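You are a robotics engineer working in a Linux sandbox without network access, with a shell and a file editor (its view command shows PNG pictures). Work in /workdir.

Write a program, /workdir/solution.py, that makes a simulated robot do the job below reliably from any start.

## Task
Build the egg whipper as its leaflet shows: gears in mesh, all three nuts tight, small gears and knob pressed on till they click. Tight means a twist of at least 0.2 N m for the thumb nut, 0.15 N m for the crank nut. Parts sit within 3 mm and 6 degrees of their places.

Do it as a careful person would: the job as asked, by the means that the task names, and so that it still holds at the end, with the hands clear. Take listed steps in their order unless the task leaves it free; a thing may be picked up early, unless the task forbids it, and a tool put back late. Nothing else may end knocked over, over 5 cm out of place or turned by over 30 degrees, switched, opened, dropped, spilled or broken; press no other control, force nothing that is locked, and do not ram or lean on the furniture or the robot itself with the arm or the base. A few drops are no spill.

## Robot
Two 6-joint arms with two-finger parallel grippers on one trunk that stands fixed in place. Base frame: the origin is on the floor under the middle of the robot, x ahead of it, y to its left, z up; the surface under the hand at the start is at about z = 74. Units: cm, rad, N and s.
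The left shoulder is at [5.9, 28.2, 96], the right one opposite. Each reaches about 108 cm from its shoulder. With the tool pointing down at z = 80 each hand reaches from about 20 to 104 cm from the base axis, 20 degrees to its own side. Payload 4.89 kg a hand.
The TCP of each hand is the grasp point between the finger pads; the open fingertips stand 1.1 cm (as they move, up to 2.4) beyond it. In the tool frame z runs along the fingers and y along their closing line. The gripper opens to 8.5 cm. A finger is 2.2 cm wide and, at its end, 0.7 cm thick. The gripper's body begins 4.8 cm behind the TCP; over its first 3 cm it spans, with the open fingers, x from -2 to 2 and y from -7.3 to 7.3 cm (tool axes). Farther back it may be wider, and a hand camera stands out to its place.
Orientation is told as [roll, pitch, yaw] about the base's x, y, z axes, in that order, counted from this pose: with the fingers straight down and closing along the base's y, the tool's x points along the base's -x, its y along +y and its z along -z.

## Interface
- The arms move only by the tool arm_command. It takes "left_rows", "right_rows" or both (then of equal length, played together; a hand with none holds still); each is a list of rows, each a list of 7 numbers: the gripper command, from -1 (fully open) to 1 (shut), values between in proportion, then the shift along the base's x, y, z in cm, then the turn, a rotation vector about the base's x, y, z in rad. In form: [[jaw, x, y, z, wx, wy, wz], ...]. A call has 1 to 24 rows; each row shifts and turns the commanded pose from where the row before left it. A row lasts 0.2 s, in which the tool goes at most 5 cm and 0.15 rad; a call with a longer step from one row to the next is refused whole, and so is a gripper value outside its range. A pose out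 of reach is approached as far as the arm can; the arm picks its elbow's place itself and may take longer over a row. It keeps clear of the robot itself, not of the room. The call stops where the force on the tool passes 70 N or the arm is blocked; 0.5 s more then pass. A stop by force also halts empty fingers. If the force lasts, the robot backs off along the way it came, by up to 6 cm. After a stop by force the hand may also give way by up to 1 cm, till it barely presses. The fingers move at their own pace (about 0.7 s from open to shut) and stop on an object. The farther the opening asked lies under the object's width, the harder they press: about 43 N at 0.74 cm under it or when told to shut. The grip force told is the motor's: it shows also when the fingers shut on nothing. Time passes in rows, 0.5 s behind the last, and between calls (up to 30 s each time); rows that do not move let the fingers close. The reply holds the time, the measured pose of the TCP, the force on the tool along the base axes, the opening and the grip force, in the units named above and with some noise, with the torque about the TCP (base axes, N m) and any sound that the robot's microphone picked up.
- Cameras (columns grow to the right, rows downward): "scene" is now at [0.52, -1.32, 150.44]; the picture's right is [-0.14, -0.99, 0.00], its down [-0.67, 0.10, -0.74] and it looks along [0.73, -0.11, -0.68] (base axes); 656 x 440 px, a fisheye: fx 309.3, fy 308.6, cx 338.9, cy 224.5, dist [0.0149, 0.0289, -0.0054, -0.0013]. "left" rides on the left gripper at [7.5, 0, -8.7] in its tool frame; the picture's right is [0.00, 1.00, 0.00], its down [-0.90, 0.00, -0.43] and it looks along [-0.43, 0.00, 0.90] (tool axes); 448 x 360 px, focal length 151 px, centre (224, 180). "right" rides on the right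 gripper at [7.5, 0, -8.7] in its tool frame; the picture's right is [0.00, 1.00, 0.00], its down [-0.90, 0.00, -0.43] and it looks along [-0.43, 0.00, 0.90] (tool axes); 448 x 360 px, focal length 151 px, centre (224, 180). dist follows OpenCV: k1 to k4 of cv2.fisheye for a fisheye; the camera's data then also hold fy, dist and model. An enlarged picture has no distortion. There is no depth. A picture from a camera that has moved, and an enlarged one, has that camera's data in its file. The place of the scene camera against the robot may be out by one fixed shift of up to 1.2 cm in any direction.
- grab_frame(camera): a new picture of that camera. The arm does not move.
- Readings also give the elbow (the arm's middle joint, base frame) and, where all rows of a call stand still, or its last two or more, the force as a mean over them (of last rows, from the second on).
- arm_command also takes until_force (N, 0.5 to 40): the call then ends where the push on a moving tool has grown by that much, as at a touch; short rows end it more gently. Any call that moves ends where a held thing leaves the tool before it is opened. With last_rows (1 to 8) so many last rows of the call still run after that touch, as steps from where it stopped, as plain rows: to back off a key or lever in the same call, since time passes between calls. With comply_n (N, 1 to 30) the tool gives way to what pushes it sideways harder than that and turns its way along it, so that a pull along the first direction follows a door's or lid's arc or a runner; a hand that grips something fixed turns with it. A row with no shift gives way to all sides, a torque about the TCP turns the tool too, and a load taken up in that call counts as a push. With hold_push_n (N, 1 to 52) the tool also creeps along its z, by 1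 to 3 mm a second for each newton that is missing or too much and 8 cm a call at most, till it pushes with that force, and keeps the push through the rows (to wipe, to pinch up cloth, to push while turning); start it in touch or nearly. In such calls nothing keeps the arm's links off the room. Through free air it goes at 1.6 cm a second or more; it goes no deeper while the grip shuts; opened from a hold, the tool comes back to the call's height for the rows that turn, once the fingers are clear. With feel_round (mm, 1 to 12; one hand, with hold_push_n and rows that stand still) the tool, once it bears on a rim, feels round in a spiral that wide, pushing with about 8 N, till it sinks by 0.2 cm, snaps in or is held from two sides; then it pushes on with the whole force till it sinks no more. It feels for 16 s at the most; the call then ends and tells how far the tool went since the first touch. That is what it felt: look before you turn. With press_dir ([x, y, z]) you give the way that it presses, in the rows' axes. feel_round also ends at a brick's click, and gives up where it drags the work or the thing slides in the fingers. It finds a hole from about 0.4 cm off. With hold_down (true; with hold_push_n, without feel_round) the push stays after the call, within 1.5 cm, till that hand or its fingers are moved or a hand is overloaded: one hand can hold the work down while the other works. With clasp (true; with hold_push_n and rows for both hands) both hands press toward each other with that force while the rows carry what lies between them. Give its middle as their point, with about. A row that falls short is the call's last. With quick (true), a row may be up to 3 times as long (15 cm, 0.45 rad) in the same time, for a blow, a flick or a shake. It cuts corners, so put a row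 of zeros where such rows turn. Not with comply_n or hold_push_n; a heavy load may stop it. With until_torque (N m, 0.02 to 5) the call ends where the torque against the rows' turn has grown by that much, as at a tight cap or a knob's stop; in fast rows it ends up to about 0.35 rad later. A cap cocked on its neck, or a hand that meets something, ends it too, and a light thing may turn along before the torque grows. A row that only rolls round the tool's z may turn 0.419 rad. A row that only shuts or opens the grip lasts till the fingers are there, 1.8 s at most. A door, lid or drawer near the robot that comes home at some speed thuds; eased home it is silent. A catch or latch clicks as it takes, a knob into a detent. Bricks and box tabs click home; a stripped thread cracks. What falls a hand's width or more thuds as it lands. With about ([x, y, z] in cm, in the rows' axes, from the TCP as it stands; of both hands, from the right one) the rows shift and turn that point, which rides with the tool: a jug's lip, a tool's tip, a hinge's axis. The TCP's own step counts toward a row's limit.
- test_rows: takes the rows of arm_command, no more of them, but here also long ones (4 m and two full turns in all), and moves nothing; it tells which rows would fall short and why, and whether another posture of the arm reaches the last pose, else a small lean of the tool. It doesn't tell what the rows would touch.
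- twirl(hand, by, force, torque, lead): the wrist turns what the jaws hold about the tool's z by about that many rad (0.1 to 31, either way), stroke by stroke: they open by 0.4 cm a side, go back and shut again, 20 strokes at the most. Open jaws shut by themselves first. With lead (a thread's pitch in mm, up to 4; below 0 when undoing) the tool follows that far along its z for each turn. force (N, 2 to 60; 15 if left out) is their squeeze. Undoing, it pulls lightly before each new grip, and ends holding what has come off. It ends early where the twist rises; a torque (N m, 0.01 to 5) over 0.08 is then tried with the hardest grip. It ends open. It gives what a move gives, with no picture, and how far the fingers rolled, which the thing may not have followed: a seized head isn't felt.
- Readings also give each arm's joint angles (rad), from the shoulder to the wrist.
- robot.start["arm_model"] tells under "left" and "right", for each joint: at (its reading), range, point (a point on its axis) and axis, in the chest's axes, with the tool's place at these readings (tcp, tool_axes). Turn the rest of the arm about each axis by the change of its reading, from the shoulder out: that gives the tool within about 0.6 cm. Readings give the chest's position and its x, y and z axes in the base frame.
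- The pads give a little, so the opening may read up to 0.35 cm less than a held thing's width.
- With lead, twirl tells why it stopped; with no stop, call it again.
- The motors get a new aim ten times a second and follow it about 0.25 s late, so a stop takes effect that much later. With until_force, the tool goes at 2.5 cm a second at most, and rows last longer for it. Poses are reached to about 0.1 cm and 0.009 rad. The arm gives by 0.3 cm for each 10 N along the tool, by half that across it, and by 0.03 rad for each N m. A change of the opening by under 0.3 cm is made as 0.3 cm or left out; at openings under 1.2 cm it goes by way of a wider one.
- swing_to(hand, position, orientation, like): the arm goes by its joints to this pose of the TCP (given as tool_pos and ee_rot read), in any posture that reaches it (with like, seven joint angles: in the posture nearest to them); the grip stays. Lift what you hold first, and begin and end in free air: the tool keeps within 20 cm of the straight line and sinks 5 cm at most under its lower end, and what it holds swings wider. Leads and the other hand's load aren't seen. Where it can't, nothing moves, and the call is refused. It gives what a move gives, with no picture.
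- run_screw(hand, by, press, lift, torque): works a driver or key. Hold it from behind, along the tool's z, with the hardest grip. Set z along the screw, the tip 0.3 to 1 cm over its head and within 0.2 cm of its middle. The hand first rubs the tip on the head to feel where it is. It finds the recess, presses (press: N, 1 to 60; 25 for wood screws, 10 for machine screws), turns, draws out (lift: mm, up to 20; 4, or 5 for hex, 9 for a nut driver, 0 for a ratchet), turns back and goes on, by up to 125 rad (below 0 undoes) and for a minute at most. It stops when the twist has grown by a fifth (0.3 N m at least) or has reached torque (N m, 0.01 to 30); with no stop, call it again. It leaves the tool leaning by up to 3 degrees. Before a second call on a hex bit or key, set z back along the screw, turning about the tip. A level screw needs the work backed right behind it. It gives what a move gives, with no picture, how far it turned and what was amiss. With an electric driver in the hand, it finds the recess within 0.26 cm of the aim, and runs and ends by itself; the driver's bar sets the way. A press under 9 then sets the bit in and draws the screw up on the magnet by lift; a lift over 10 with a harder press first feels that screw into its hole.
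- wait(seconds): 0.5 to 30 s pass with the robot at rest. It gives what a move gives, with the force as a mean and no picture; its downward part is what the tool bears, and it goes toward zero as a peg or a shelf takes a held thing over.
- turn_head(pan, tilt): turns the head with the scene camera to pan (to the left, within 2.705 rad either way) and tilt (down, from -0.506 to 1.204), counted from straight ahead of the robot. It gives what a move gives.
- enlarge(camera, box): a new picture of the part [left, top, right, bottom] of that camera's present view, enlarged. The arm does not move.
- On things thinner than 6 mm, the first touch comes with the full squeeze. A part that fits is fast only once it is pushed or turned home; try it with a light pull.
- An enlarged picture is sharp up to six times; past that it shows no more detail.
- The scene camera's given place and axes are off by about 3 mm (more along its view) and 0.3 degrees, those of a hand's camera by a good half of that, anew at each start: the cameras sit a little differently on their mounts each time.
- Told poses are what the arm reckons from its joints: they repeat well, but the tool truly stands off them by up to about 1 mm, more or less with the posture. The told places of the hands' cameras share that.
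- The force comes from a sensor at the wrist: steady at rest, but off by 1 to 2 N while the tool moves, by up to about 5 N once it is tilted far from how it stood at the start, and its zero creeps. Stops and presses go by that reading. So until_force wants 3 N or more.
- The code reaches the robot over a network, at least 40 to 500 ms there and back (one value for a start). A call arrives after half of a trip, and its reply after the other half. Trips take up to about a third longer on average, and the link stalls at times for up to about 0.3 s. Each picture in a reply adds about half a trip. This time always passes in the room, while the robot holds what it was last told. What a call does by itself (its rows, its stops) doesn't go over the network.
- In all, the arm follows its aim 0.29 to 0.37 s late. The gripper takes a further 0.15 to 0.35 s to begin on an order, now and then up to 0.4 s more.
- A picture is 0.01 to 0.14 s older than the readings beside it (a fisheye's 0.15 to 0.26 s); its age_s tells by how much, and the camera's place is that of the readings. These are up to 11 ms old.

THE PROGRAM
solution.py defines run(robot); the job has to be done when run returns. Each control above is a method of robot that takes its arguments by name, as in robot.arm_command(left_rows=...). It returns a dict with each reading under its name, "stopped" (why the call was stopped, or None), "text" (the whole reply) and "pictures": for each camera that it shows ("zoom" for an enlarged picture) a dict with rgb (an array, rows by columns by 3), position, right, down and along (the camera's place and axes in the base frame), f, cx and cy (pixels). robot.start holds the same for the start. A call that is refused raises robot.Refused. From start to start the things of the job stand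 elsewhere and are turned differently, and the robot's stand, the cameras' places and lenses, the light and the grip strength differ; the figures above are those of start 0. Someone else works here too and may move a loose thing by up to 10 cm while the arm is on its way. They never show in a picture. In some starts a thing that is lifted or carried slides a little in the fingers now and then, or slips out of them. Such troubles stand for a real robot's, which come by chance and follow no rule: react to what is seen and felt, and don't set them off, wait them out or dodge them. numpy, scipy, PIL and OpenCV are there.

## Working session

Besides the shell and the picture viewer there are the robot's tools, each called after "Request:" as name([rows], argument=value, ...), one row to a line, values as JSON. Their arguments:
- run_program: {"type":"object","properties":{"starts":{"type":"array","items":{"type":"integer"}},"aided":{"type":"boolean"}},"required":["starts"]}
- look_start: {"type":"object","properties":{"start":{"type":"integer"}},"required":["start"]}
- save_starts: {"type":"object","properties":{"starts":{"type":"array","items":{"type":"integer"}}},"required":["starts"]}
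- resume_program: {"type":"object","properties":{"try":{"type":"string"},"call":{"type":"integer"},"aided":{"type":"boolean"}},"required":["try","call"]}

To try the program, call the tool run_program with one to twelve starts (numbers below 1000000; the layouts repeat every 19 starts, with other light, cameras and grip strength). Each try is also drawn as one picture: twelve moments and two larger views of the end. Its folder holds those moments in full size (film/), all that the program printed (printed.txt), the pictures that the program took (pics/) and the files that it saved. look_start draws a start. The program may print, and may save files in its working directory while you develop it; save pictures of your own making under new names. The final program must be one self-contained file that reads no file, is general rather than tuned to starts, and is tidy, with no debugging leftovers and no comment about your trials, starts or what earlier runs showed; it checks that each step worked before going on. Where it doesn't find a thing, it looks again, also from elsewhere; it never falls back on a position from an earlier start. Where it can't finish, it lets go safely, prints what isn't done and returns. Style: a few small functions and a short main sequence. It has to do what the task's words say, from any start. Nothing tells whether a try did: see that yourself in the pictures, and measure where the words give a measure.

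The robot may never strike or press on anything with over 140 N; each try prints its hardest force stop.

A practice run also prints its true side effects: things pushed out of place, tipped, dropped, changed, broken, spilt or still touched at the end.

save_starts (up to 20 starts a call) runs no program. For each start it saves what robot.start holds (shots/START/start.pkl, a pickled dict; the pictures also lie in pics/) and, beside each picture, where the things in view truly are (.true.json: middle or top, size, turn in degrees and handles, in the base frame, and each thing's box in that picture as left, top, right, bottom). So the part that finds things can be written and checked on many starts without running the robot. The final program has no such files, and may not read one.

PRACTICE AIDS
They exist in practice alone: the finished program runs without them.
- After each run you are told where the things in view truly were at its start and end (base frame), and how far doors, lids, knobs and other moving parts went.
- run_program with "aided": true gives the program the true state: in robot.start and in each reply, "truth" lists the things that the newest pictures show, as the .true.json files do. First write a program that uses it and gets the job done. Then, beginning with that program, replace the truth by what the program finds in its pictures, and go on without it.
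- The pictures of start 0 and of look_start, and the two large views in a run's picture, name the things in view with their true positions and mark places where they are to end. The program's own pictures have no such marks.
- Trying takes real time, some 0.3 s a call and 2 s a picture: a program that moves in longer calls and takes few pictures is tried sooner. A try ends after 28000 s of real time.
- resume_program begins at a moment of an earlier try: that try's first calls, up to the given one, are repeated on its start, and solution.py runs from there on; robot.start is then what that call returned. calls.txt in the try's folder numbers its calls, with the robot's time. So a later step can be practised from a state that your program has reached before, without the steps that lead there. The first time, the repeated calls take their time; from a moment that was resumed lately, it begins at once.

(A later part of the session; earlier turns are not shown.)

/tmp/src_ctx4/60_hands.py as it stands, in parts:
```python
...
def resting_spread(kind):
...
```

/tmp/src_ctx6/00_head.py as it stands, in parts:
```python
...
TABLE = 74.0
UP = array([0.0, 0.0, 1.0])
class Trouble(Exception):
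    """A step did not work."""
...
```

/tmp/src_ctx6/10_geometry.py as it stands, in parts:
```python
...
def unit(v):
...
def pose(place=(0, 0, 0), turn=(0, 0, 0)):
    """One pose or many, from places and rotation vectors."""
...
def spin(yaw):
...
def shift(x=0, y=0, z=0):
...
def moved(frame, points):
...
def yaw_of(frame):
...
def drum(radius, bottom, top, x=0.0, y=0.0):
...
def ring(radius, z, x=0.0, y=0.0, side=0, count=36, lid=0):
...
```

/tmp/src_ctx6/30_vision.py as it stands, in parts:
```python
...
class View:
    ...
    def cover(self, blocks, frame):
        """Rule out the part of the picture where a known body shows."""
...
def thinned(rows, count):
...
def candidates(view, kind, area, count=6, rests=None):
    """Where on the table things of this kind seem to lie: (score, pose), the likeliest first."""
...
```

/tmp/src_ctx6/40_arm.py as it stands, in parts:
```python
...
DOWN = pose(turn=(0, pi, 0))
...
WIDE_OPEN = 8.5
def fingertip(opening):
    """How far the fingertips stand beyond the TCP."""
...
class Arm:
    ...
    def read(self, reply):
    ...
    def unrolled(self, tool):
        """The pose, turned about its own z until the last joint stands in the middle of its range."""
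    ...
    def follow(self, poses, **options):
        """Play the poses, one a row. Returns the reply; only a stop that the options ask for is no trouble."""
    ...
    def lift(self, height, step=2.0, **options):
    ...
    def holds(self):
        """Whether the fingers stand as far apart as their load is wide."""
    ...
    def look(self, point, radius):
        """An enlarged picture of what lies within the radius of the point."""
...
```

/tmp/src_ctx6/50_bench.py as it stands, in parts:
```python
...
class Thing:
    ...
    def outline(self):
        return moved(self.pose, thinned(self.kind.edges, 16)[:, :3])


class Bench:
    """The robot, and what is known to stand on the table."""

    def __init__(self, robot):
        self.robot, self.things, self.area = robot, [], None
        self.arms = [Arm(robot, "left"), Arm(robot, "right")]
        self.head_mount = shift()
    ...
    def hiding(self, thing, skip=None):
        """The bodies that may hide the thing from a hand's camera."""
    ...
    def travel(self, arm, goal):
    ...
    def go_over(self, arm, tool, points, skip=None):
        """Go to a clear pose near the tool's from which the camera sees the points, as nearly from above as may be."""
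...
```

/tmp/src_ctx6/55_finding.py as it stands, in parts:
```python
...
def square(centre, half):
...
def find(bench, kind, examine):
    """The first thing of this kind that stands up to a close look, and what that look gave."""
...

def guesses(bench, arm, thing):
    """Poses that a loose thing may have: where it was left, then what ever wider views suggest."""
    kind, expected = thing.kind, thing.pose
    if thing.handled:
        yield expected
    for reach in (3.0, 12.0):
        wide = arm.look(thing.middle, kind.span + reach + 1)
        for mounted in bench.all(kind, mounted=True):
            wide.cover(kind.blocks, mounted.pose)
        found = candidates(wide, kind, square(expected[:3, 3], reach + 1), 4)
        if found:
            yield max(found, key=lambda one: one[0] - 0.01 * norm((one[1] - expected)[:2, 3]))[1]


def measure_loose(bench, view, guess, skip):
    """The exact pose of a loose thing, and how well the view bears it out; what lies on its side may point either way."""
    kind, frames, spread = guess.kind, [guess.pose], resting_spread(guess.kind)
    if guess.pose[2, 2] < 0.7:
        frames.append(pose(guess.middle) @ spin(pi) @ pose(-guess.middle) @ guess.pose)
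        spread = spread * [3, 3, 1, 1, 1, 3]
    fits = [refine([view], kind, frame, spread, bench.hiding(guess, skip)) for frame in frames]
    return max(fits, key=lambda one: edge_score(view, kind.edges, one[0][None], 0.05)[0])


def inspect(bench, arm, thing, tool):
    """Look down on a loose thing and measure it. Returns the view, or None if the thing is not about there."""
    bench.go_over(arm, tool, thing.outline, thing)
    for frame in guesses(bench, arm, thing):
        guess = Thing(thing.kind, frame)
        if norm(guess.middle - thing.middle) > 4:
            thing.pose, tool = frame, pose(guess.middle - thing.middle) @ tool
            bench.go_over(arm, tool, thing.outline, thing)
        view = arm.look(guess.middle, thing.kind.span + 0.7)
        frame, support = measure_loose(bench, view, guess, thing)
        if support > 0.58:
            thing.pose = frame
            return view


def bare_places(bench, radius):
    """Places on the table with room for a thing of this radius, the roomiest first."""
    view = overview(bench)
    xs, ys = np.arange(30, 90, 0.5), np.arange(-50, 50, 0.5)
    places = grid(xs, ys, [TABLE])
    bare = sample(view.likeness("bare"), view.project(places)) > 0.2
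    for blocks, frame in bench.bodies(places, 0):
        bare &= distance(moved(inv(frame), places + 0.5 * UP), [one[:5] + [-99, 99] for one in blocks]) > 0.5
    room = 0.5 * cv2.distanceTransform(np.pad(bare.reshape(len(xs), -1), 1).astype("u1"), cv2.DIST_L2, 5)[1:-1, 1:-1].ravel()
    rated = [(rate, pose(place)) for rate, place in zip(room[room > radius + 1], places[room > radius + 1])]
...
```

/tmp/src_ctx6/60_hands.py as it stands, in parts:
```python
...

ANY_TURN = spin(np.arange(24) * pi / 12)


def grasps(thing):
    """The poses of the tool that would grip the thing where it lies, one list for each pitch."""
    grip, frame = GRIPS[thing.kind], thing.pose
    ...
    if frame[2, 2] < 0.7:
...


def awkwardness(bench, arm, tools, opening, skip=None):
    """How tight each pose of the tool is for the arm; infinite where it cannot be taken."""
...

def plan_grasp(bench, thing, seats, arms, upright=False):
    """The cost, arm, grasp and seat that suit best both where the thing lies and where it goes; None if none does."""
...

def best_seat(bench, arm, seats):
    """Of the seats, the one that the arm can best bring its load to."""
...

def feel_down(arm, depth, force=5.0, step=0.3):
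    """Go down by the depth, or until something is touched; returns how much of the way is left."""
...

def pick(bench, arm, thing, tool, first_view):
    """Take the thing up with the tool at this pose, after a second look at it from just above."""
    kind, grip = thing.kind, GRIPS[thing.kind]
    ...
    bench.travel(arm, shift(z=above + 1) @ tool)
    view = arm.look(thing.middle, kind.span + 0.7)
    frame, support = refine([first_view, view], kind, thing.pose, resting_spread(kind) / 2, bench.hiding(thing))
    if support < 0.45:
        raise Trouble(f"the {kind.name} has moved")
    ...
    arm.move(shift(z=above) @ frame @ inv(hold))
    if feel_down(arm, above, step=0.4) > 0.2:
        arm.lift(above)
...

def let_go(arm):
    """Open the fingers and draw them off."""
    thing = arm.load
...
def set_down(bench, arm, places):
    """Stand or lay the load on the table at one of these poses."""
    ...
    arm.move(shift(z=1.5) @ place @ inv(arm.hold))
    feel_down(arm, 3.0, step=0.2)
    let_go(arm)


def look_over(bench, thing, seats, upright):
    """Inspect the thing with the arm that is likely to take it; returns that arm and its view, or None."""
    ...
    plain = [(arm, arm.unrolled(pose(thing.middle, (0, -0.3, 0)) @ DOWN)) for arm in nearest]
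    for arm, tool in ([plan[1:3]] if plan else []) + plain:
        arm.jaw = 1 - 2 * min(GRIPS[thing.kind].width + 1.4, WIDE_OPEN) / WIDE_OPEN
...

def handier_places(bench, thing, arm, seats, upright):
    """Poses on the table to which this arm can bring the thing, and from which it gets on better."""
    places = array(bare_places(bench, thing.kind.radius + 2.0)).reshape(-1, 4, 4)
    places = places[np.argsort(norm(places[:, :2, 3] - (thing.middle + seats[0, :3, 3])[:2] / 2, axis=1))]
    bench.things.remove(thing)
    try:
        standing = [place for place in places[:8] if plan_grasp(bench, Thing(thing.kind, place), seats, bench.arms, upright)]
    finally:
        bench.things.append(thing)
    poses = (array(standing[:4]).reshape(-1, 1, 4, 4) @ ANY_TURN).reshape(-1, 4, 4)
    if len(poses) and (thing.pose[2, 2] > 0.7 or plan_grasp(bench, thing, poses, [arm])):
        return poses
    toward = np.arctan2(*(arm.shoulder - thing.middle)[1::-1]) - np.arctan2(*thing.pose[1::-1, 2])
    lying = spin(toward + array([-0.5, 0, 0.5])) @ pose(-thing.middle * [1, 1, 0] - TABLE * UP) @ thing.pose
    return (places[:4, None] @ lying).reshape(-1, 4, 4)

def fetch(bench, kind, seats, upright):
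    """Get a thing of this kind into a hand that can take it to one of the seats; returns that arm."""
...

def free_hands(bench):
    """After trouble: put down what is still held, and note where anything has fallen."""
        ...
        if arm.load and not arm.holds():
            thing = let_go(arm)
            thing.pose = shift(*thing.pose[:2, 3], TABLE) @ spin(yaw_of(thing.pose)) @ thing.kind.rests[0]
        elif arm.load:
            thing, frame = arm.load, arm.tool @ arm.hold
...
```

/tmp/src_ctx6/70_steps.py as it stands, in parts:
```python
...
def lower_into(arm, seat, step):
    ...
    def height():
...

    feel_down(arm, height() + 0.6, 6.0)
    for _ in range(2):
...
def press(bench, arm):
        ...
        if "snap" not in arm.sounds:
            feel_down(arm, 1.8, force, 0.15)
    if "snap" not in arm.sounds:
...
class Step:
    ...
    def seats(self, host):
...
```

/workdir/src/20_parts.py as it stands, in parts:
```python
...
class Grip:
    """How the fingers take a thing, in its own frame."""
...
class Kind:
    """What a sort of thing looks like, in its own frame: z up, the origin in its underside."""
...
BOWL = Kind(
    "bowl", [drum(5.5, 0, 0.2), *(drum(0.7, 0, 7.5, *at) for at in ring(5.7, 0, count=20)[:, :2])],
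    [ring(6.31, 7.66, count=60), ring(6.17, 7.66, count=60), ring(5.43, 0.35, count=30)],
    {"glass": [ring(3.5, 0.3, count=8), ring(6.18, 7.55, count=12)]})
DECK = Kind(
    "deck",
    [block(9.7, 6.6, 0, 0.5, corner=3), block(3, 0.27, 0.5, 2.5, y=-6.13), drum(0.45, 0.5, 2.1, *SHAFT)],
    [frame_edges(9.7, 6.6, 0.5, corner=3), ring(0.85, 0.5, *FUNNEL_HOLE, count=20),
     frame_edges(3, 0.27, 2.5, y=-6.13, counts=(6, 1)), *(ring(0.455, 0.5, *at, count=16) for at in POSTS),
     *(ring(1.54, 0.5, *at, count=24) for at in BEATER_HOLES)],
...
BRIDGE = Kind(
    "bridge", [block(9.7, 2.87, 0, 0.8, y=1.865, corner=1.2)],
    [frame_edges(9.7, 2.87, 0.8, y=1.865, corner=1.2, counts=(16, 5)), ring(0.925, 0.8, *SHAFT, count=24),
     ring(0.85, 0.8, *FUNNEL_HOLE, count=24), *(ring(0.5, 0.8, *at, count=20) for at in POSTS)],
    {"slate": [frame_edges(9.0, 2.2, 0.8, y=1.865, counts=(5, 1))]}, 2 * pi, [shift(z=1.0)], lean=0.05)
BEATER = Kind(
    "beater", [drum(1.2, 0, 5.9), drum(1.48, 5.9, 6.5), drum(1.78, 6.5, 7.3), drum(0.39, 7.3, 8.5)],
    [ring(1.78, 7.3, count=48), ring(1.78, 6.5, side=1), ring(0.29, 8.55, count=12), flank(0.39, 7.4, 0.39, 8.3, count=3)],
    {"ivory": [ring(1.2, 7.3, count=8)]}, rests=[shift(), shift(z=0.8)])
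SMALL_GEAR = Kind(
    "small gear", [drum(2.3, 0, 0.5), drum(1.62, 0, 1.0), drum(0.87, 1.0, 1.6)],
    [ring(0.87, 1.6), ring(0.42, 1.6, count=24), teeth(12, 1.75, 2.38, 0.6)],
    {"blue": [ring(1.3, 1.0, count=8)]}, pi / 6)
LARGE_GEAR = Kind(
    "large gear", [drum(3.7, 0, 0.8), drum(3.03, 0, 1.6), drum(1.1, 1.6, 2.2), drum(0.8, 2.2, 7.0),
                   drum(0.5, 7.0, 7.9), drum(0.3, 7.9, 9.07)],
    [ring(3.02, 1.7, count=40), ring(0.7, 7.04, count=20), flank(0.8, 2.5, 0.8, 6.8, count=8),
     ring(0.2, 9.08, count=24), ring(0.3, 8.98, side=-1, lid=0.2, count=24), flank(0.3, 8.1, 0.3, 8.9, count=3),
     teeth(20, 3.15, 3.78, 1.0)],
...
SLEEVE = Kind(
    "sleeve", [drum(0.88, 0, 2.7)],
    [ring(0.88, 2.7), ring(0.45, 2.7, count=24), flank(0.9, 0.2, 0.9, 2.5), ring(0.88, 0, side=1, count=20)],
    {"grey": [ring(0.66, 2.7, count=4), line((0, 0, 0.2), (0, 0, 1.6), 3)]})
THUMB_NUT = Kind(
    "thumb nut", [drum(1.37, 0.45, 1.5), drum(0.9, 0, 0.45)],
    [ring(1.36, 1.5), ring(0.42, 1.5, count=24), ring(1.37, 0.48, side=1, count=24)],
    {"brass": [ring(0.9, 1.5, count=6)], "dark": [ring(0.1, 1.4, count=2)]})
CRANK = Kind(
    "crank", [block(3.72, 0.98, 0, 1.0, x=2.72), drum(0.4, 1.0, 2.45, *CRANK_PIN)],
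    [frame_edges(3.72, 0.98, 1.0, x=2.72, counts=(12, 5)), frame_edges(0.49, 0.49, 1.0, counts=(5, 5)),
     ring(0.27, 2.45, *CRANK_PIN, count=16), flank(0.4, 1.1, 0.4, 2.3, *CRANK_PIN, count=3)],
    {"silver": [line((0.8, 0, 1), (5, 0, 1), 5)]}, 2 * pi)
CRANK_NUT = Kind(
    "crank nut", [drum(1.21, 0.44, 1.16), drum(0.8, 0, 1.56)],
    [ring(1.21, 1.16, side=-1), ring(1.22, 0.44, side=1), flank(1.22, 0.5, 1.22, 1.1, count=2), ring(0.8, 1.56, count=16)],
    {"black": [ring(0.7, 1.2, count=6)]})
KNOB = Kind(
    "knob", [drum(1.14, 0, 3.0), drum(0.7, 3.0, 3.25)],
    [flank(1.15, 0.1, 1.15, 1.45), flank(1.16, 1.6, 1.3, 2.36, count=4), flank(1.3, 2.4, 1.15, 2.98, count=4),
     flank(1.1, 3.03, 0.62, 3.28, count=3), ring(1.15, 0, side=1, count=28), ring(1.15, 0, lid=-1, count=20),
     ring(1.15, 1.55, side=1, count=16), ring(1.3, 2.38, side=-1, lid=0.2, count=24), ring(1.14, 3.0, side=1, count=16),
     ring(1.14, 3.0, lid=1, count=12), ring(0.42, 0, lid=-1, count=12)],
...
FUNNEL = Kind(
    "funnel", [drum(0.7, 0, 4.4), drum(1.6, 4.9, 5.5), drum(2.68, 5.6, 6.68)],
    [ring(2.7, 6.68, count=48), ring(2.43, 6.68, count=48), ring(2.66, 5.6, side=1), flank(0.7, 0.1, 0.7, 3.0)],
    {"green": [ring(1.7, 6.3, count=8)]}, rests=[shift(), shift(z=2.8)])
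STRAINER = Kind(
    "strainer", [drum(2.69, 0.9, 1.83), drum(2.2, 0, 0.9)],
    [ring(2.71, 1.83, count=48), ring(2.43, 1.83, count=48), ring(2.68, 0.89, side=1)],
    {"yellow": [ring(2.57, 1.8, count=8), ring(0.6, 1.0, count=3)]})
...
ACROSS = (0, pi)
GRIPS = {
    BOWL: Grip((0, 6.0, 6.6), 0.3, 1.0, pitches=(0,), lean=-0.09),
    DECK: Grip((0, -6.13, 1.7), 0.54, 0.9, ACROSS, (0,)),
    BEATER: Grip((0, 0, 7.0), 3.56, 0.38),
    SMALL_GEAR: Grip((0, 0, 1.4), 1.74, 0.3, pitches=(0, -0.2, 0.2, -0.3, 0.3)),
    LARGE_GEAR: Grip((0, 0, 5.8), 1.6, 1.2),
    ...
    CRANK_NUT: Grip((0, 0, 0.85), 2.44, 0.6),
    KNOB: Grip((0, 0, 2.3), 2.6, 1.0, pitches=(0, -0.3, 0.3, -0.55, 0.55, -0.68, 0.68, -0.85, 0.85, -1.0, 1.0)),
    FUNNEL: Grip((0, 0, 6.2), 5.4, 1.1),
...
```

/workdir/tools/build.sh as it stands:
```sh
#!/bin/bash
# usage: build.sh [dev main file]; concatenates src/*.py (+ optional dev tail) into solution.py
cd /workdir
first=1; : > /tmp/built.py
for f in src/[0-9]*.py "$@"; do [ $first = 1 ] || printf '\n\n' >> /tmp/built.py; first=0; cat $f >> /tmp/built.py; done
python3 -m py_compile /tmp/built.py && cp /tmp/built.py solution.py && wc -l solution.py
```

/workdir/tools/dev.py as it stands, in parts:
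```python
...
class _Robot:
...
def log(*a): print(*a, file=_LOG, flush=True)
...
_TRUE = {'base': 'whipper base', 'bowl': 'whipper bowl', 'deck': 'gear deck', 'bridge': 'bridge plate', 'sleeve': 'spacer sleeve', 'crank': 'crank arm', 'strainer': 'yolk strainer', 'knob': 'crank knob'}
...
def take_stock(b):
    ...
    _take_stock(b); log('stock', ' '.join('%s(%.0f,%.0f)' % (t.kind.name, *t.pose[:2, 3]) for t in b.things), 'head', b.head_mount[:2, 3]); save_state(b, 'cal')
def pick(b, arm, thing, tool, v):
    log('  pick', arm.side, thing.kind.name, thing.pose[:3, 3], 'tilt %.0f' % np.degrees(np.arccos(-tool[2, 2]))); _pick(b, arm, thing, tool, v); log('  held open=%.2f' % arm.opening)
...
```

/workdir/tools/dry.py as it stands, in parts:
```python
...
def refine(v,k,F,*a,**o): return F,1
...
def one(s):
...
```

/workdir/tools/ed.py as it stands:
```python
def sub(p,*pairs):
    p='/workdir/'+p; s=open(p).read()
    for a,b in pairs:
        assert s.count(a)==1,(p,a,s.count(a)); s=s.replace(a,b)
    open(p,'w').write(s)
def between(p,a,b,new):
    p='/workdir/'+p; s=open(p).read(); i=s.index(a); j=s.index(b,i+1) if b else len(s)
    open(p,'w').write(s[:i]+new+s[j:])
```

```bash
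cd /workdir && python3 - <<'E'
exec(open('tools/ed.py').read())
sub('src/20_parts.py',("KNOB: Grip((0, 0, 2.3), 2.6, 1.0,","KNOB: Grip((0, 0, 2.3), 2.6, 1.9,"))
between('src/60_hands.py','def grasps(thing)','def awkwardness','''def grasps(kind, frame):
    """The poses of the tool that would grip a thing that lies at this pose, one list for each pitch."""
    grip = GRIPS[kind]
    point = moved(frame, array([grip.point]))[0]
    below, out = min(grip.below, point[2] - TABLE - 0.15), []
    if frame[2, 2] < 0.7:
        frames = pose(point) @ spin(np.arctan2(frame[1, 2], frame[0, 2]) + array(ACROSS))
    elif kind.period > pi:
        frames = frame @ pose(grip.point) @ spin(grip.yaws)
    else:
        frames = frame @ spin(grip.yaws) @ pose(grip.point, (grip.lean, 0, 0))
    for pitch in grip.pitches:
        sine = np.sin(pitch)
        aside = np.clip(1.4 * sine, -0.45, 0.45)
        depth = (below - (1.1 - abs(aside)) * abs(sine)) / np.cos(pitch)
        out.append(frames @ pose(turn=(0, pitch, 0)) @ DOWN @ shift(aside, 0, depth - fingertip(grip.width)))
    return out


''')
between('src/60_hands.py','def plan_grasp','def best_seat','''def plan_grasp(bench, thing, seats, arms, upright=False, frame=None):
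    """The cost, arm and grasp that suit best both where the thing lies (or would, at the frame) and where it goes."""
    width, frame, plans = GRIPS[thing.kind].width, thing.pose if frame is None else frame, []
    for arm, tools in itertools.product(arms, grasps(thing.kind, frame)):
        costs = awkwardness(bench, arm, tools, width + 1.3, thing) + 0.04 * abs(tools[:, 1, 3] - arm.shoulder[1])
        costs += 0.1 * norm((tools - arm.aim)[:, :3, :3], axis=(1, 2))
        for i in np.argsort(costs)[:2]:
            there = seats @ inv(frame) @ tools[i]
            if np.isfinite(costs[i]) and not (upright and there[0, 2, 2] > -0.998):
                plans.append((costs[i] + awkwardness(bench, arm, there, width + 0.8, thing).min(), arm, tools[i]))
    return min((plan for plan in plans if np.isfinite(plan[0])), key=lambda plan: plan[0], default=None)


''')
between('src/60_hands.py','def feel_down','def pick','''def feel_down(arm, depth, beyond=0.0, force=5.0, step=0.3):
    """Go down by the depth and beyond, until something is touched; returns whether the depth was reached.

    A touch that comes early may be a mere jump of the force reading, so it has to come twice.
    """
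    goal = arm.aim[2, 3] - depth
    for _ in range(2):
        if not arm.lift(goal - beyond - arm.aim[2, 3], step, until_force=force)["stopped"] or arm.tool[2, 3] < goal + 0.25:
            return True
    return False


def check_hold(arm, spread=(0.02, 0.02, 0.02, 0.005, 0.01, 0.005)):
    """Measure how the load sits in the fingers; it may have slid, rocked or swung."""
    thing, kind = arm.load, arm.load.kind
    if not arm.holds():
        raise Trouble(f"the {kind.name} is not in the fingers")
    thing.pose = arm.tool @ arm.hold
    view = arm.look(thing.middle, kind.span + 1.0)
    before = arm.tool @ arm.hold
    frame, support = refine([view], kind, before, spread, [], np.maximum(spread, (0.15, 0.1, 0.15, 0, 0, 0)), arm.tool)
    for slide in SLIDES:
        if support < 0.8:
            slid = refine([view], kind, before, slide, [], axes=arm.tool)
            frame, support = slid if slid[1] > support + 0.14 else (frame, support)
    if support < 0.45:
        raise Trouble(f"the {kind.name} has shifted in the fingers")
    thing.pose, arm.hold = frame, inv(arm.tool) @ frame


''')
sub('src/60_hands.py',
("ANY_TURN = spin(np.arange(24) * pi / 12)\n","""ANY_TURN = spin(np.arange(24) * pi / 12)
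SLIDES = [(0.5, 0.1, 0.7, 0.01, 0.03, 0.03), (0.3, 0.4, 0.4, 0.15, 0.05, 0.01), (0.6, 0.3, 0.8, 0.05, 0.25, 0.1)]
"""),
("    if feel_down(arm, above, step=0.4) > 0.2:","    if not feel_down(arm, above, step=0.4):"),
("    feel_down(arm, 3.0, step=0.2)\n    let_go(arm)\n","    feel_down(arm, 1.5, 1.5, step=0.2)\n    let_go(arm).settle()\n"),
("([plan[1:3]] if plan else [])","([plan[1:]] if plan else [])"),
("""            thing = let_go(arm)
            thing.pose = shift(*thing.pose[:2, 3], TABLE) @ spin(yaw_of(thing.pose)) @ thing.kind.rests[0]
""","            let_go(arm).settle()\n"),
("""                let_go(arm)
                continue""","""                let_go(arm).settle()
                continue"""))
between('src/60_hands.py','def handier_places','def fetch','''def handier_places(bench, thing, arm, seats, upright):
    """Poses on the table to which this arm can bring the thing, and from which it gets on better."""
    places = bare_places(bench, thing.kind.radius + 2.0)
    places.sort(key=lambda place: norm(place[:2, 3] - (thing.middle + seats[0, :3, 3])[:2] / 2))
    places = array([place for place in places[:8] if plan_grasp(bench, thing, seats, bench.arms, upright, place)][:4])
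    standing = (places.reshape(-1, 1, 4, 4) @ ANY_TURN).reshape(-1, 4, 4)
    if thing.pose[2, 2] > 0.7 or not len(places) or plan_grasp(bench, thing, standing, [arm]):
        return standing
    lying = standing[::2] @ pose(-thing.middle * [1, 1, 0] - TABLE * UP) @ thing.pose
    return array([frame for frame in lying if plan_grasp(bench, thing, frame[None], [arm])
                  and plan_grasp(bench, thing, standing[::2], bench.arms, frame=frame)])


''')
sub('src/70_steps.py',
("    feel_down(arm, height() + 0.6, 6.0)","    feel_down(arm, height(), 0.6, 6.0)"),
("            feel_down(arm, 1.8, force, 0.15)","            arm.lift(-1.8, 0.15, until_force=force)"))
sub('src/50_bench.py',
("""        return moved(self.pose, thinned(self.kind.edges, 16)[:, :3])
""","""        return moved(self.pose, thinned(self.kind.edges, 16)[:, :3])

    def settle(self):
        \"\"\"Take it that the thing has come to rest on the table, lying about as it was held.\"\"\"
        rest = min(self.kind.rests, key=lambda rest: abs(rest[2, 2] - self.pose[2, 2]))
        turn = yaw_of(self.pose) if rest[2, 2] > 0.7 else np.arctan2(self.pose[1, 2], self.pose[0, 2])
        middle, self.pose = self.middle, shift(z=TABLE) @ spin(turn) @ rest
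        self.pose = shift(*(middle - self.middle)[:2]) @ self.pose
"""))
between('src/55_finding.py','def guesses','def measure_loose','''def guesses(bench, arm, thing, reach):
    """Poses that a loose thing may have within reach of where it is expected: one for each way that it can lie."""
    kind, expected = thing.kind, thing.pose
    if thing.handled and reach < 5:
        yield expected
    wide = arm.look(thing.middle, kind.span + reach + 1)
    for twin in bench.things:
        if twin.kind is kind and twin is not thing:
            wide.cover(kind.blocks, twin.pose)
    found = [(score - 0.01 * norm((frame - expected)[:2, 3]), frame) for rest in kind.rests
             for score, frame in candidates(wide, kind, square(expected[:3, 3], reach + 1), 3, [rest])]
    yield from (frame for _, frame in sorted(found, key=lambda one: -one[0])[:2 + len(kind.rests)])


''')
between('src/55_finding.py','def inspect','def bare_places','''def inspect(bench, arm, thing, tool):
    """Look down on a loose thing and measure it. Returns the view, or None if the thing is not about there."""
    bench.go_over(arm, tool, thing.outline, thing)
    below, fits = thing.middle, []
    for reach in (3.0, 12.0):
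        for guess in (Thing(thing.kind, frame) for frame in guesses(bench, arm, thing, reach)):
            if norm(guess.middle - below) > 4:
                below = guess.middle
                bench.go_over(arm, pose(below - thing.middle) @ tool, guess.outline, thing)
            view = arm.look(guess.middle, thing.kind.span + 0.7)
            fits.append((*measure_loose(bench, view, guess, thing), view))
            if fits[-1][1] > 0.8:
                break
        if any(support > 0.58 for _, support, _ in fits):
            thing.pose, _, view = max(fits, key=lambda one: one[1])
            return view


''')
E
sed -i 's/def feel_down.*//' tools/dry.py; OMP_NUM_THREADS=1 timeout 570 python3 tools/dry.py 2>&1 | cut -c1-420
```

```text
0 cpu14 rows1130 r l r r l r r l l l l l l l l32 relay(knob 56,34->37,33 up) r r r
1 cpu14 rows1062 r l r r r r r l l l l l l l l39 relay(knob 60,39->38,34 up) r r r
2 cpu15 rows1232 r l r r r r r l l l l NO thumb nut r l r l32 relay(knob 86,2->74,33 up) l r r20
3 cpu17 rows1196 r l r r l r r l l l l NO thumb nut r l l relay(crank nut 72,7->44,15 up) l l39 relay(knob 85,41->75,42 up) l r r
4 cpu16 rows1103 r l r r r r r l l l l l l l l39 relay(knob 70,43->53,42 up) l r r
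5 cpu18 rows1244 r l r r r r r l l l l relay(thumb nut 95,14->77,-8 up) r l r l l39 relay(knob 63,30->47,22 up) l r r
6 cpu15 rows1145 r l r r r r relay(small gear 97,-36->52,-10 up) r r l l l l l l l l39 relay(knob 96,27->46,-1 up) r r r29
7 cpu15 rows1074 r l r r r r r l l l l l l l l32 relay(knob 80,22->53,21 up) l r r
8 cpu14 rows1059 r l r r r r l l l l l l l r l39 relay(knob 72,48->45,24 up) l r r
9 cpu16 rows1091 r l r r l r r l l l l l l l l49 relay(knob 89,18->64,17 up) l r r
10 cpu15 rows1025 r l r r r r r l l l l l l l l49 relay(knob 65,37->47,7 up) l r r
11 cpu14 rows1115 r r r r r r r l l l l l l NO crank nut r l39 relay(knob 83,26->49,34 up) l r r
12 cpu14 rows1190 r l r r l r r l l l l l r l l39 relay(knob 82,27->36,22 up) l r r
13 cpu15 rows1032 r l r r r r r l l l l l l l l r r
14 cpu15 rows1113 r l r r20 r r r r l l l l l l relay(crank nut 95,24->47,29 up) l l39 relay(knob 86,22->47,29 up) l r r
15 cpu40 rows1151 r l r r r r relay(small gear 100,-42->55,-38 up) r r l l l l l l l r relay(knob 84,-2->46,-14 lying) r relay(knob 46,-14->47,-24 lying) r relay(knob 47,-24->40,-14 lying) r relay(knob 40,-14->46,-23 lying) 
  TROUBLE knob at [ 46.622 -23.501  75.15 ]: the knob cannot be gripped where it lies
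16 cpu14 rows1104 r l r r r r r l l l l l l r l39 relay(knob 91,21->48,29 up) l r r
17 cpu15 rows1262 r l r l r relay(small gear 96,-31->49,-32 up) r r r l l l l l r l l49 relay(knob 57,44->48,26 up) l r r
18 cpu15 rows1142 r l r r l r r l l l l r r r l49 relay(knob 64,29->36,-12 up) r r r
```

```bash
cd /workdir && python3 - <<'E'
exec(open('tools/ed.py').read())
sub('src/60_hands.py',
("def pick(bench, arm, thing, tool, first_view):\n    \"\"\"Take the thing up with the tool at this pose, after a second look at it from just above.\"\"\"",
 "def pick(bench, arm, thing, tool, views):\n    \"\"\"Take the thing up with the tool at this pose, after one more view of it from just above.\"\"\""),
("""    view = arm.look(thing.middle, kind.span + 0.7)
    frame, support = refine([first_view, view], kind, thing.pose, resting_spread(kind) / 2, bench.hiding(thing))
""","""    views = [*views, arm.look(thing.middle, kind.span + 0.7)]
    frame, support = refine(views, kind, thing.pose, resting_spread(kind) / len(views), bench.hiding(thing))
"""))
between('src/60_hands.py','def handier_places','def free_hands','''def handier_places(bench, thing, seats, upright):
    """Poses on the table to which the thing can be brought, and from which it gets on better."""
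    places = bare_places(bench, thing.kind.radius + 2.0)
    places.sort(key=lambda place: norm(place[:2, 3] - (thing.middle + seats[0, :3, 3])[:2] / 2))
    places = array([place for place in places[:8] if plan_grasp(bench, thing, seats, bench.arms, upright, place)][:4])
    standing = (places.reshape(-1, 1, 4, 4) @ ANY_TURN).reshape(-1, 4, 4)
    if thing.pose[2, 2] > 0.7 or not len(places) or plan_grasp(bench, thing, standing, bench.arms):
        return standing
    lying = standing[::2] @ pose(-thing.middle * [1, 1, 0] - TABLE * UP) @ thing.pose
    return array([frame for frame in lying if plan_grasp(bench, thing, standing[::2], bench.arms, frame=frame)])


def fetch(bench, kind, seats, upright):
    """Get a thing of this kind into a hand that can take it to one of the seats; returns that arm."""
    def plan_for(goals, upright=False):
        return plan_grasp(bench, thing, goals, [viewer], upright) or plan_grasp(bench, thing, goals, bench.arms, upright)

    for _ in range(4):
        thing, (viewer, view) = find(bench, kind, lambda thing: look_over(bench, thing, seats, upright))
        direct = plan_for(seats, upright)
        places = [] if direct else handier_places(bench, thing, seats, upright)
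        plan = direct or len(places) and plan_for(places)
        if not plan:
            break
        _, arm, tool = plan
        pick(bench, arm, thing, tool, [view] if arm is viewer else [])
        if direct:
            return arm
        set_down(bench, arm, places)
    raise Trouble(f"the {kind.name} cannot be gripped where it lies")


''')
E
OMP_NUM_THREADS=1 timeout 570 python3 tools/dry.py 15 2 6 5 2>&1 | cut -c1-420
```

```text
15 cpu25 rows1208 r l r r r r relay(small gear 100,-42->55,-38 up) r r l l l l l l l r relay(knob 84,-2->46,-14 lying) l39 relay(knob 46,-14->36,5 up) l r r
2 cpu17 rows1232 r l r r r r r l l l l NO thumb nut r l r l32 relay(knob 86,2->74,33 up) l r r20
6 cpu16 rows1145 r l r r r r relay(small gear 97,-36->52,-10 up) r r l l l l l l l l39 relay(knob 96,27->46,-1 up) r r r29
5 cpu21 rows1244 r l r r r r r l l l l relay(thumb nut 95,14->77,-8 up) r l r l l39 relay(knob 63,30->47,22 up) l r r
```

```bash
cd /workdir && sed -i 's/def pick(b, arm, thing, tool, v):/def pick(b, arm, thing, tool, v):/' tools/dev.py && cat > tools/drop.py <<'E'
def _save_view(v, name):
    _pk.dump((v.rgb.clip(0,255).astype('u1'), v.eye, v.axes, v.focal, v.centre, v.tool, v.gripper), open(name + '.pkl', 'wb')); cv2.imwrite(name + '.jpg', v.rgb.clip(0,255).astype('u1')[..., ::-1])
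def _drop(b, kind, h, speed, n):
    spots = bare_places(b, kind.radius + 2.0)[:3]; spots = array(spots)
    seats = (spots[:, None] @ ANY_TURN[::2]).reshape(-1, 4, 4)
    if kind is KNOB: arm = fetch(b, kind, seats, True)
    else: arm = fetch(b, kind, seats, False)
    seat = best_seat(b, arm, seats); way = unit((seat[:3, 3] - arm.shoulder) * [1, 1, 0]); way = np.cross(UP, way) * (1 if n % 2 else -1)
    top = shift(z=h) @ seat @ inv(arm.hold); thing = arm.load
    b.travel(arm, pose(-way * speed * 4.5) @ top); check_hold(arm)
    arm.jaw = 1 - 2 * (GRIPS[kind].width + 0.6) / WIDE_OPEN
    arm.follow(pose(np.outer(np.arange(1, 7), way * speed)) @ arm.aim)
    thing.pose = seat; thing.handled = True; arm.load = None; b.robot.wait(seconds=1.5)
    b.go_over(arm, arm.unrolled(pose(seat[:3, 3] + 9 * UP) @ DOWN), thing.outline, thing)
    v = arm.look(thing.middle, 16); _save_view(v, 'd%02d_wide' % n)
    T = [t for t in b.robot.truth if t['name'] == _TRUE.get(kind.name, kind.name)]
    T.sort(key=lambda t: norm(array(t['centre'][:2]) - seat[:2, 3]))
    log('DROP', n, kind.name, 'h', h, 'v', speed, 'at', seat[:2, 3], [(np.round(array(t['centre']) - seat[:3, 3], 1), t.get('tilt')) for t in T[:1]])
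    _pk.dump((kind.name, seat, T), open('d%02d_true.pkl' % n, 'wb'))
    c = array(T[0]['centre']) if T and norm(array(T[0]['centre'][:2]) - seat[:2, 3]) < 25 else thing.middle
    thing.pose = shift(*c[:2], TABLE)
    b.go_over(arm, arm.unrolled(pose(c + 6 * UP) @ DOWN), thing.outline, thing)
    _save_view(arm.look(c, kind.span + 3), 'd%02d_near' % n)
    b.things.remove(thing); b.things.append(Thing(LUMP(kind), shift(*c[:2], TABLE)))
def LUMP(kind):
    r = max(kind.radius, kind.height / 2 + .5)
    return Kind('lump', [drum(r, 0, kind.height)], [ring(r, 0)], {'red': [ring(r, 0)]})
def run(robot):
    b = Bench(_Robot(robot)); take_stock(b); dice = np.random.default_rng(int(abs(b.things[0].pose[0, 3]) * 1000))
    for n, kind in enumerate([SLEEVE, BEATER, SMALL_GEAR, THUMB_NUT, LARGE_GEAR, CRANK, SLEEVE, FUNNEL, CRANK_NUT, STRAINER, BEATER, SMALL_GEAR, THUMB_NUT, KNOB, BRIDGE, DECK, BOWL]):
        try: _drop(b, kind, dice.choice([10, 16]), dice.choice([0, 2, 4]), n)
        except (Trouble, robot.Refused) as e:
            log('FAILED', kind.name, e)
            try: free_hands(b)
            except Exception as e: log('FREE', e)
        except Exception: log(_tb.format_exc())
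    log('END cpu %.0f real %.0f' % (_tm.process_time(), _tm.time() - _T0))
E
tools/build.sh tools/dev.py tools/drop.py
```

```text
1634 solution.py
```

Request:
run_program(starts=[8,9,10,12], aided=true)

```text
start 8: the program ran to its end; ended at 659 s after 453 calls; force stops 0; side effects: none; picture: runs/021_start8/film.png
truly, at the start (base frame, cm): whipper base middle [71.0, -1.4, 81.2], turned -91.0 degrees; whipper bowl middle [70.2, -21.1, 77.8], turned -85.0 degrees; gear deck middle [66.9, 25.7, 76.6], turned -86.0 degrees; bridge plate middle [79.9, 26.6, 75.8], turned -86.0 degrees; beater middle [90.3, -28.3, 78.2], turned -171.0 degrees; beater middle [90.6, -13.8, 78.2], turned -76.0 degrees; large gear middle [84.5, 8.7, 78.5], turned -92.0 degrees; spacer sleeve middle [61.2, 40.6, 75.3], turned 33.0 degrees; spacer sleeve middle [57.6, 10.8, 75.3], turned 94.0 degrees; crank arm middle [42.3, 6.4, 75.2], turned 84.0 degrees; funnel middle [58.3, -35.1, 77.3], turned 9.0 degrees; yolk strainer middle [95.3, -46.1, 74.9], turned -176.0 degrees; small gear middle [53.9, -15.7, 74.8], turned 163.0 degrees; small gear middle [66.7, -33.5, 74.8], turned -122.0 degrees; thumb nut middle [54.4, 38.3, 74.8], turned -71.0 degrees; thumb nut middle [91.1, 25.0, 74.8], turned 115.0 degrees
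truly, at the end (base frame, cm): whipper base middle [71.0, -1.4, 81.2], turned -91.0 degrees; whipper bowl middle [43.8, -39.9, 77.8], turned -83.0 degrees; gear deck middle [66.9, 25.7, 76.6], turned -86.0 degrees; bridge plate middle [79.9, 26.6, 75.8], turned -86.0 degrees; beater middle [43.0, -28.2, 78.2], turned -161.0 degrees; beater middle [90.6, -13.8, 78.2], turned -76.0 degrees; large gear middle [59.0, -1.9, 78.5], turned -90.0 degrees; spacer sleeve middle [50.7, 38.8, 74.9], turned 43.0 degrees; spacer sleeve middle [36.1, 20.5, 74.9], turned 139.0 degrees; crank arm middle [32.9, -16.2, 75.2], turned 101.0 degrees; funnel middle [56.6, 6.3, 77.3], turned 12.0 degrees; yolk strainer middle [54.0, -53.7, 74.9], turned 167.0 degrees; small gear middle [34.6, 2.9, 74.8], turned 175.0 degrees; small gear middle [65.3, -31.2, 74.8], turned -127.0 degrees; thumb nut middle [49.9, 33.6, 74.8], turned -72.0 degrees; thumb nut middle [44.5, 38.6, 74.7], turned -146.0 degrees

start 9: the program ran to its end; ended at 563 s after 466 calls; force stops 0; side effects: none; picture: runs/021_start9/film.png
truly, at the start (base frame, cm): whipper base middle [59.4, -4.1, 81.2], turned -94.0 degrees; whipper bowl middle [46.4, -24.0, 77.8], turned -99.0 degrees; gear deck middle [43.1, 35.4, 75.2], turned 91.0 degrees; bridge plate middle [75.5, 20.7, 75.8], turned -84.0 degrees; beater middle [58.3, -24.4, 78.2], turned 122.0 degrees; beater middle [86.8, -42.7, 78.2], turned -118.0 degrees; large gear middle [75.1, -4.5, 78.5], turned -104.0 degrees; spacer sleeve middle [67.1, 38.3, 75.3], turned 139.0 degrees; spacer sleeve middle [41.4, 2.3, 75.3], turned -105.0 degrees; crank arm middle [76.3, 5.1, 75.2], turned -161.0 degrees; funnel middle [63.0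, -32.4, 77.3], turned -100.0 degrees; yolk strainer middle [79.0, -48.6, 74.9], turned -90.0 degrees; small gear middle [42.0, -36.2, 74.8], turned -105.0 degrees; small gear middle [94.7, -34.9, 74.8], turned 160.0 degrees; thumb nut middle [45.0, 22.4, 74.8], turned 167.0 degrees; thumb nut middle [61.8, 43.4, 74.8], turned 6.0 degrees
truly, at the end (base frame, cm): whipper base middle [59.4, -4.1, 81.2], turned -94.0 degrees; whipper bowl middle [46.5, -23.9, 77.8], turned -99.0 degrees; gear deck middle [43.1, 35.4, 75.2], turned 91.0 degrees; bridge plate middle [75.5, 20.8, 75.8], turned -84.0 degrees; beater middle [75.5, -6.0, 78.2], turned 128.0 degrees; beater middle [45.8, -8.9, 75.5], turned -156.0 degrees; large gear middle [47.6, -24.9, 78.5], turned -84.0 degrees; spacer sleeve middle [67.1, 38.3, 75.3], turned 139.0 degrees; spacer sleeve middle [70.3, 49.1, 74.9], turned -86.0 degrees; crank arm middle [40.2, -41.9, 75.2], turned -153.0 degrees; funnel middle [41.4, 5.0, 75.7], turned -71.0 degrees; yolk strainer middle [80.4, -15.7, 74.9], turned -89.0 degrees; small gear middle [39.5, 14.4, 74.8], turned -91.0 degrees; small gear middle [62.4, 9.1, 74.8], turned -48.0 degrees; thumb nut middle [45.0, 22.4, 74.8], turned 167.0 degrees; thumb nut middle [82.6, 48.4, 74.7], turned 25.0 degrees

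start 10: the program ran to its end; ended at 769 s after 480 calls; force stops 0; side effects: none; picture: runs/021_start10/film.png
truly, at the start (base frame, cm): whipper base middle [63.8, -5.4, 81.2], turned -86.0 degrees; whipper bowl middle [45.1, -15.9, 77.8], turned 125.0 degrees; gear deck middle [67.0, 18.9, 76.6], turned -94.0 degrees; bridge plate middle [80.1, 18.0, 75.8], turned -94.0 degrees; beater middle [58.4, -20.7, 78.2], turned 60.0 degrees; beater middle [90.0, -34.1, 78.2], turned -100.0 degrees; large gear middle [81.1, -10.4, 78.5], turned 118.0 degrees; spacer sleeve middle [48.4, 16.5, 75.3], turned -46.0 degrees; spacer sleeve middle [55.5, 21.8, 75.3], turned 131.0 degrees; crank arm middle [83.2, 2.7, 75.2], turned -86.0 degrees; funnel middle [44.1, -37.9, 77.3], turned -175.0 degrees; yolk strainer middle [84.5, -50.4, 74.9], turned -68.0 degrees; small gear middle [59.6, -34.0, 74.8], turned -27.0 degrees; small gear middle [97.2, -46.0, 74.8], turned -21.0 degrees; thumb nut middle [88.8, 20.4, 74.8], turned 0.0 degrees; thumb nut middle [93.7, 29.0, 74.8], turned 63.0 degrees
truly, at the end (base frame, cm): whipper base middle [63.8, -5.4, 81.2], turned -86.0 degrees; whipper bowl middle [62.4, 53.0, 78.9], turned 134.0 degrees; gear deck middle [67.0, 18.9, 76.6], turned -94.0 degrees; bridge plate middle [80.1, 18.0, 75.8], turned -94.0 degrees; beater middle [56.3, -16.8, 75.5], turned 31.0 degrees; beater middle [43.4, 4.0, 78.2], turned -102.0 degrees; large gear middle [67.4, -40.9, 78.5], turned 98.0 degrees; spacer sleeve middle [47.8, 45.3, 75.3], turned -47.0 degrees; spacer sleeve middle [55.5, 21.8, 75.3], turned 131.0 degrees; crank arm middle [52.0, 25.9, 75.2], turned -90.0 degrees; funnel middle [56.6, -46.3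, 75.7], turned -164.0 degrees; yolk strainer middle [45.4, -50.5, 74.9], turned -77.0 degrees; small gear middle [34.1, 18.4, 74.8], turned -28.0 degrees; small gear middle [46.8, -34.9, 74.8], turned -24.0 degrees; thumb nut middle [41.5, 25.9, 74.8], turned -6.0 degrees; thumb nut middle [58.2, -26.8, 74.7], turned -72.0 degrees

start 12: the program ran to its end; ended at 658 s after 461 calls; force stops 0; side effects: none; picture: runs/021_start12/film.png
truly, at the start (base frame, cm): whipper base middle [48.5, -9.6, 81.2], turned -11.0 degrees; whipper bowl middle [59.7, -33.3, 77.8], turned -98.0 degrees; gear deck middle [47.8, 11.4, 76.6], turned 13.0 degrees; bridge plate middle [64.9, 11.8, 75.8], turned -94.0 degrees; beater middle [73.5, -31.3, 79.0], turned -88.0 degrees; beater middle [60.4, -46.6, 78.2], turned -164.0 degrees; large gear middle [66.6, -16.8, 78.5], turned 99.0 degrees; spacer sleeve middle [44.9, 25.6, 75.3], turned 147.0 degrees; spacer sleeve middle [68.4, 25.1, 75.3], turned 32.0 degrees; crank arm middle [74.7, -2.1, 75.2], turned 70.0 degrees; funnel middle [92.9, -46.0, 77.3], turned 175.0 degrees; yolk strainer middle [93.2, -36.4, 74.9], turned -135.0 degrees; small gear middle [36.3, -27.6, 74.8], turned -119.0 degrees; small gear middle [84.3, -36.3, 74.8], turned 48.0 degrees; thumb nut middle [70.4, 37.7, 74.8], turned -78.0 degrees; thumb nut middle [65.5, 36.9, 74.8], turned 91.0 degrees
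truly, at the end (base frame, cm): whipper base middle [48.5, -9.6, 81.2], turned -11.0 degrees; whipper bowl middle [59.7, -33.3, 77.8], turned -98.0 degrees; gear deck middle [47.8, 11.4, 76.6], turned 13.0 degrees; bridge plate middle [64.9, 11.8, 75.8], turned -94.0 degrees; beater middle [44.1, -50.6, 78.2], turned -66.0 degrees; beater middle [63.1, -13.9, 78.2], turned -155.0 degrees; large gear middle [34.9, -17.1, 78.5], turned 111.0 degrees; spacer sleeve middle [56.3, 31.5, 74.9], turned -175.0 degrees; spacer sleeve middle [81.2, 35.4, 74.9], turned -2.0 degrees; crank arm middle [43.4, -31.7, 75.2], turned 41.0 degrees; funnel middle [77.9, -14.2, 75.7], turned 177.0 degrees; yolk strainer middle [77.2, 5.4, 74.9], turned -133.0 degrees; small gear middle [39.9, 28.4, 74.8], turned -120.0 degrees; small gear middle [60.0, 19.9, 75.7], turned 56.0 degrees; thumb nut middle [67.4, 25.4, 74.7], turned 100.0 degrees; thumb nut middle [42.2, 33.6, 74.8], turned 102.0 degrees
```

```bash
cd /workdir && grep -h "DROP\|FAILED\|Traceback\|Error\|FREE\|END" runs/021_*/log.txt | sed 's/array//; s/DROP //' | sort -k2,3 -s | cut -c1-150
```

```text
Traceback (most recent call last):
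Traceback (most recent call last):
Traceback (most recent call last):
Traceback (most recent call last):
Traceback (most recent call last):
Traceback (most recent call last):
Traceback (most recent call last):
Traceback (most recent call last):
Traceback (most recent call last):
Traceback (most recent call last):
1 beater h 10 v 0 at [43.5  4. ] [(([-0.1,  0. ,  4.2]), 0)]
1 beater h 16 v 4 at [ 43.5 -39.5] [(([  0.6, -11.1,   4.2]), 0)]
10 beater h 10 v 2 at [ 65.5 -20. ] [(([-2.4,  6.1,  4.2]), 0)]
1 beater h 10 v 0 at [ 43. -28.] [(([ 0. , -0.2,  4.2]), 0)]
1 beater h 16 v 4 at [41.  -7.5] [(([ 4.8, -1.4,  1.5]), 84)]
10 beater h 10 v 0 at [75.5 -6. ] [(([0. , 0. , 4.2]), 0)]
FAILED beater the beater cannot be gripped where it lies
FAILED beater the beater cannot be gripped where it lies
16 bowl h 10 v 4 at [63.  39.5] [(([-0.6, 13.5,  4.9]), 14)]
16 bowl h 16 v 2 at [ 54.  -40.5] [(([-10.2,   0.6,   3.8]), 0)]
END cpu 46 real 622
END cpu 47 real 610
END cpu 47 real 570
END cpu 51 real 680
5 crank h 16 v 2 at [53.  34.5] [(([-1. , -8.6,  1.2]), 0)]
5 crank h 10 v 0 at [ 41.5 -33.5] [(([1.9, 1.8, 1.2]), 0)]
5 crank h 16 v 4 at [ 43.5 -10.5] [(([-10.6,  -5.7,   1.2]), 0)]
5 crank h 10 v 0 at [ 42.5 -40.5] [(([-2.3, -1.4,  1.2]), 0)]
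8 crank nut h 16 v 0 at [79.5 39. ] []
8 crank nut h 16 v 2 at [75.  -2.5] []
8 crank nut h 16 v 4 at [ 53.  -16.5] []
8 crank nut h 10 v 4 at [59.5 32.5] []
7 funnel h 16 v 4 at [ 56.  -32.5] [(([  0.6, -13.8,   1.7]), 69)]
7 funnel h 16 v 2 at [74.  -4.5] [(([ 3.9, -9.7,  1.7]), 69)]
7 funnel h 16 v 4 at [48.5 12.5] [(([ 8.1, -6.2,  3.3]), 0)]
7 funnel h 10 v 0 at [39.   3.5] [(([2.4, 1.5, 1.7]), 69)]
13 knob h 10 v 0 at [81.  -8.5] []
13 knob h 16 v 4 at [75. 43.] []
13 knob h 16 v 2 at [49.  19.5] []
13 knob h 10 v 0 at [79. 39.] []
4 large gear h 16 v 4 at [ 60.5 -35. ] [(([ 6.9, -5.9,  4.5]), 0)]
4 large gear h 16 v 4 at [ 38.5 -23.5] [(([-3.6,  6.4,  4.5]), 0)]
4 large gear h 10 v 4 at [ 49.5 -10. ] [(([9.5, 8.1, 4.5]), 0)]
4 large gear h 16 v 4 at [ 42.5 -40.5] [(([ 5.1, 15.6,  4.5]), 84)]
ValueError: matmul: Input operand 1 has a mismatch in its core dimension 0, with gufunc signature (n?,k),(k,m?)->(n?,m?) (size 4 is different from 1)
ValueError: matmul: Input operand 1 has a mismatch in its core dimension 0, with gufunc signature (n?,k),(k,m?)->(n?,m?) (size 4 is different from 1)
ValueError: matmul: Input operand 1 has a mismatch in its core dimension 0, with gufunc signature (n?,k),(k,m?)->(n?,m?) (size 4 is different from 1)
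ValueError: matmul: Input operand 1 has a mismatch in its core dimension 0, with gufunc signature (n?,k),(k,m?)->(n?,m?) (size 4 is different from 1)
ValueError: matmul: Input operand 1 has a mismatch in its core dimension 0, with gufunc signature (n?,k),(k,m?)->(n?,m?) (size 4 is different from 1)
ValueError: matmul: Input operand 1 has a mismatch in its core dimension 0, with gufunc signature (n?,k),(k,m?)->(n?,m?) (size 4 is different from 1)
ValueError: matmul: Input operand 1 has a mismatch in its core dimension 0, with gufunc signature (n?,k),(k,m?)->(n?,m?) (size 4 is different from 1)
ValueError: matmul: Input operand 1 has a mismatch in its core dimension 0, with gufunc signature (n?,k),(k,m?)->(n?,m?) (size 4 is different from 1)
ValueError: matmul: Input operand 1 has a mismatch in its core dimension 0, with gufunc signature (n?,k),(k,m?)->(n?,m?) (size 4 is different from 1)
ValueError: matmul: Input operand 1 has a mismatch in its core dimension 0, with gufunc signature (n?,k),(k,m?)->(n?,m?) (size 4 is different from 1)
0 sleeve h 10 v 4 at [43. 30.] [(([12.5, -8.2,  1.3]), 0)]
0 sleeve h 10 v 0 at [56.5 29.5] [(([-0.2,  2. ,  0.9]), 90)]
6 sleeve h 16 v 0 at [81.5 41. ] [(([-0.3, -5.6,  0.9]), 90)]
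0 sleeve h 10 v 0 at [43. 30.] [(([-6.9, -9.5,  0.9]), 90)]
6 sleeve h 16 v 4 at [48. 25.] [(([-11.9,  -4.5,   0.9]), 90)]
FAILED sleeve the sleeve cannot be gripped where it lies
FAILED sleeve the left arm stopped: stopped in row 20 (left hand): the held thing left the tool; the commanded pose is now the measured one
FAILED sleeve the sleeve is not in the fingers
2 small gear h 10 v 4 at [41.5 21. ] [(([-7.4, -2.6,  0.8]), 0)]
11 small gear h 16 v 0 at [ 48. -35.] [(([-1.2,  0.1,  0.8]), 0)]
2 small gear h 16 v 0 at [40.  28.5] [(([-0.1, -0.1,  0.8]), 0)]
11 small gear h 16 v 4 at [49. 26.] [(([-9.1,  2.4,  0.8]), 0)]
2 small gear h 16 v 4 at [42.5 -8.5] [(([-7.9, 11.4,  0.8]), 180)]
FAILED small gear the right arm stopped: stopped in row 5 (right hand): the held thing left the tool; the commanded pose is now the measured one
2 small gear h 16 v 0 at [38.5 14. ] [(([1. , 0.4, 0.8]), 0)]
11 small gear h 16 v 4 at [49.5 14.5] [(([-10. ,  -0.1,   0.8]), 0)]
9 strainer h 16 v 4 at [ 43.  -36.5] [(([  2.4, -14. ,   0.9]), 0)]
9 strainer h 16 v 0 at [76.  6.] [(([ 1.2, -0.6,  0.9]), 0)]
9 strainer h 10 v 2 at [ 54.  -40.5] [(([  0. , -13.2,   0.9]), 180)]
9 strainer h 16 v 4 at [75.5 -7.5] [(([ 4.9, -8.2,  0.9]), 0)]
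3 thumb nut h 10 v 2 at [43.  31.5] [(([-1.5, -5.6,  0.8]), 0)]
12 thumb nut h 16 v 0 at [ 58.5 -30.5] [(([-0.3,  3.7,  0.7]), 180)]
3 thumb nut h 10 v 2 at [42.5 40. ] [(([-0.3, -6.4,  0.8]), 0)]
12 thumb nut h 16 v 2 at [65. 29.] [(([ 2.4, -3.6,  0.7]), 180)]
3 thumb nut h 10 v 0 at [42. 33.] [(([2.5, 5.6, 0.7]), 180)]
12 thumb nut h 10 v 2 at [47.5 26.5] [(([2.4, 7.1, 0.8]), 0)]
FAILED thumb nut the left arm stopped: stopped in row 5 (left hand): the held thing left the tool; the commanded pose is now the measured one
12 thumb nut h 10 v 4 at [80.  40.5] [(([2.6, 7.9, 0.7]), 180)]
```

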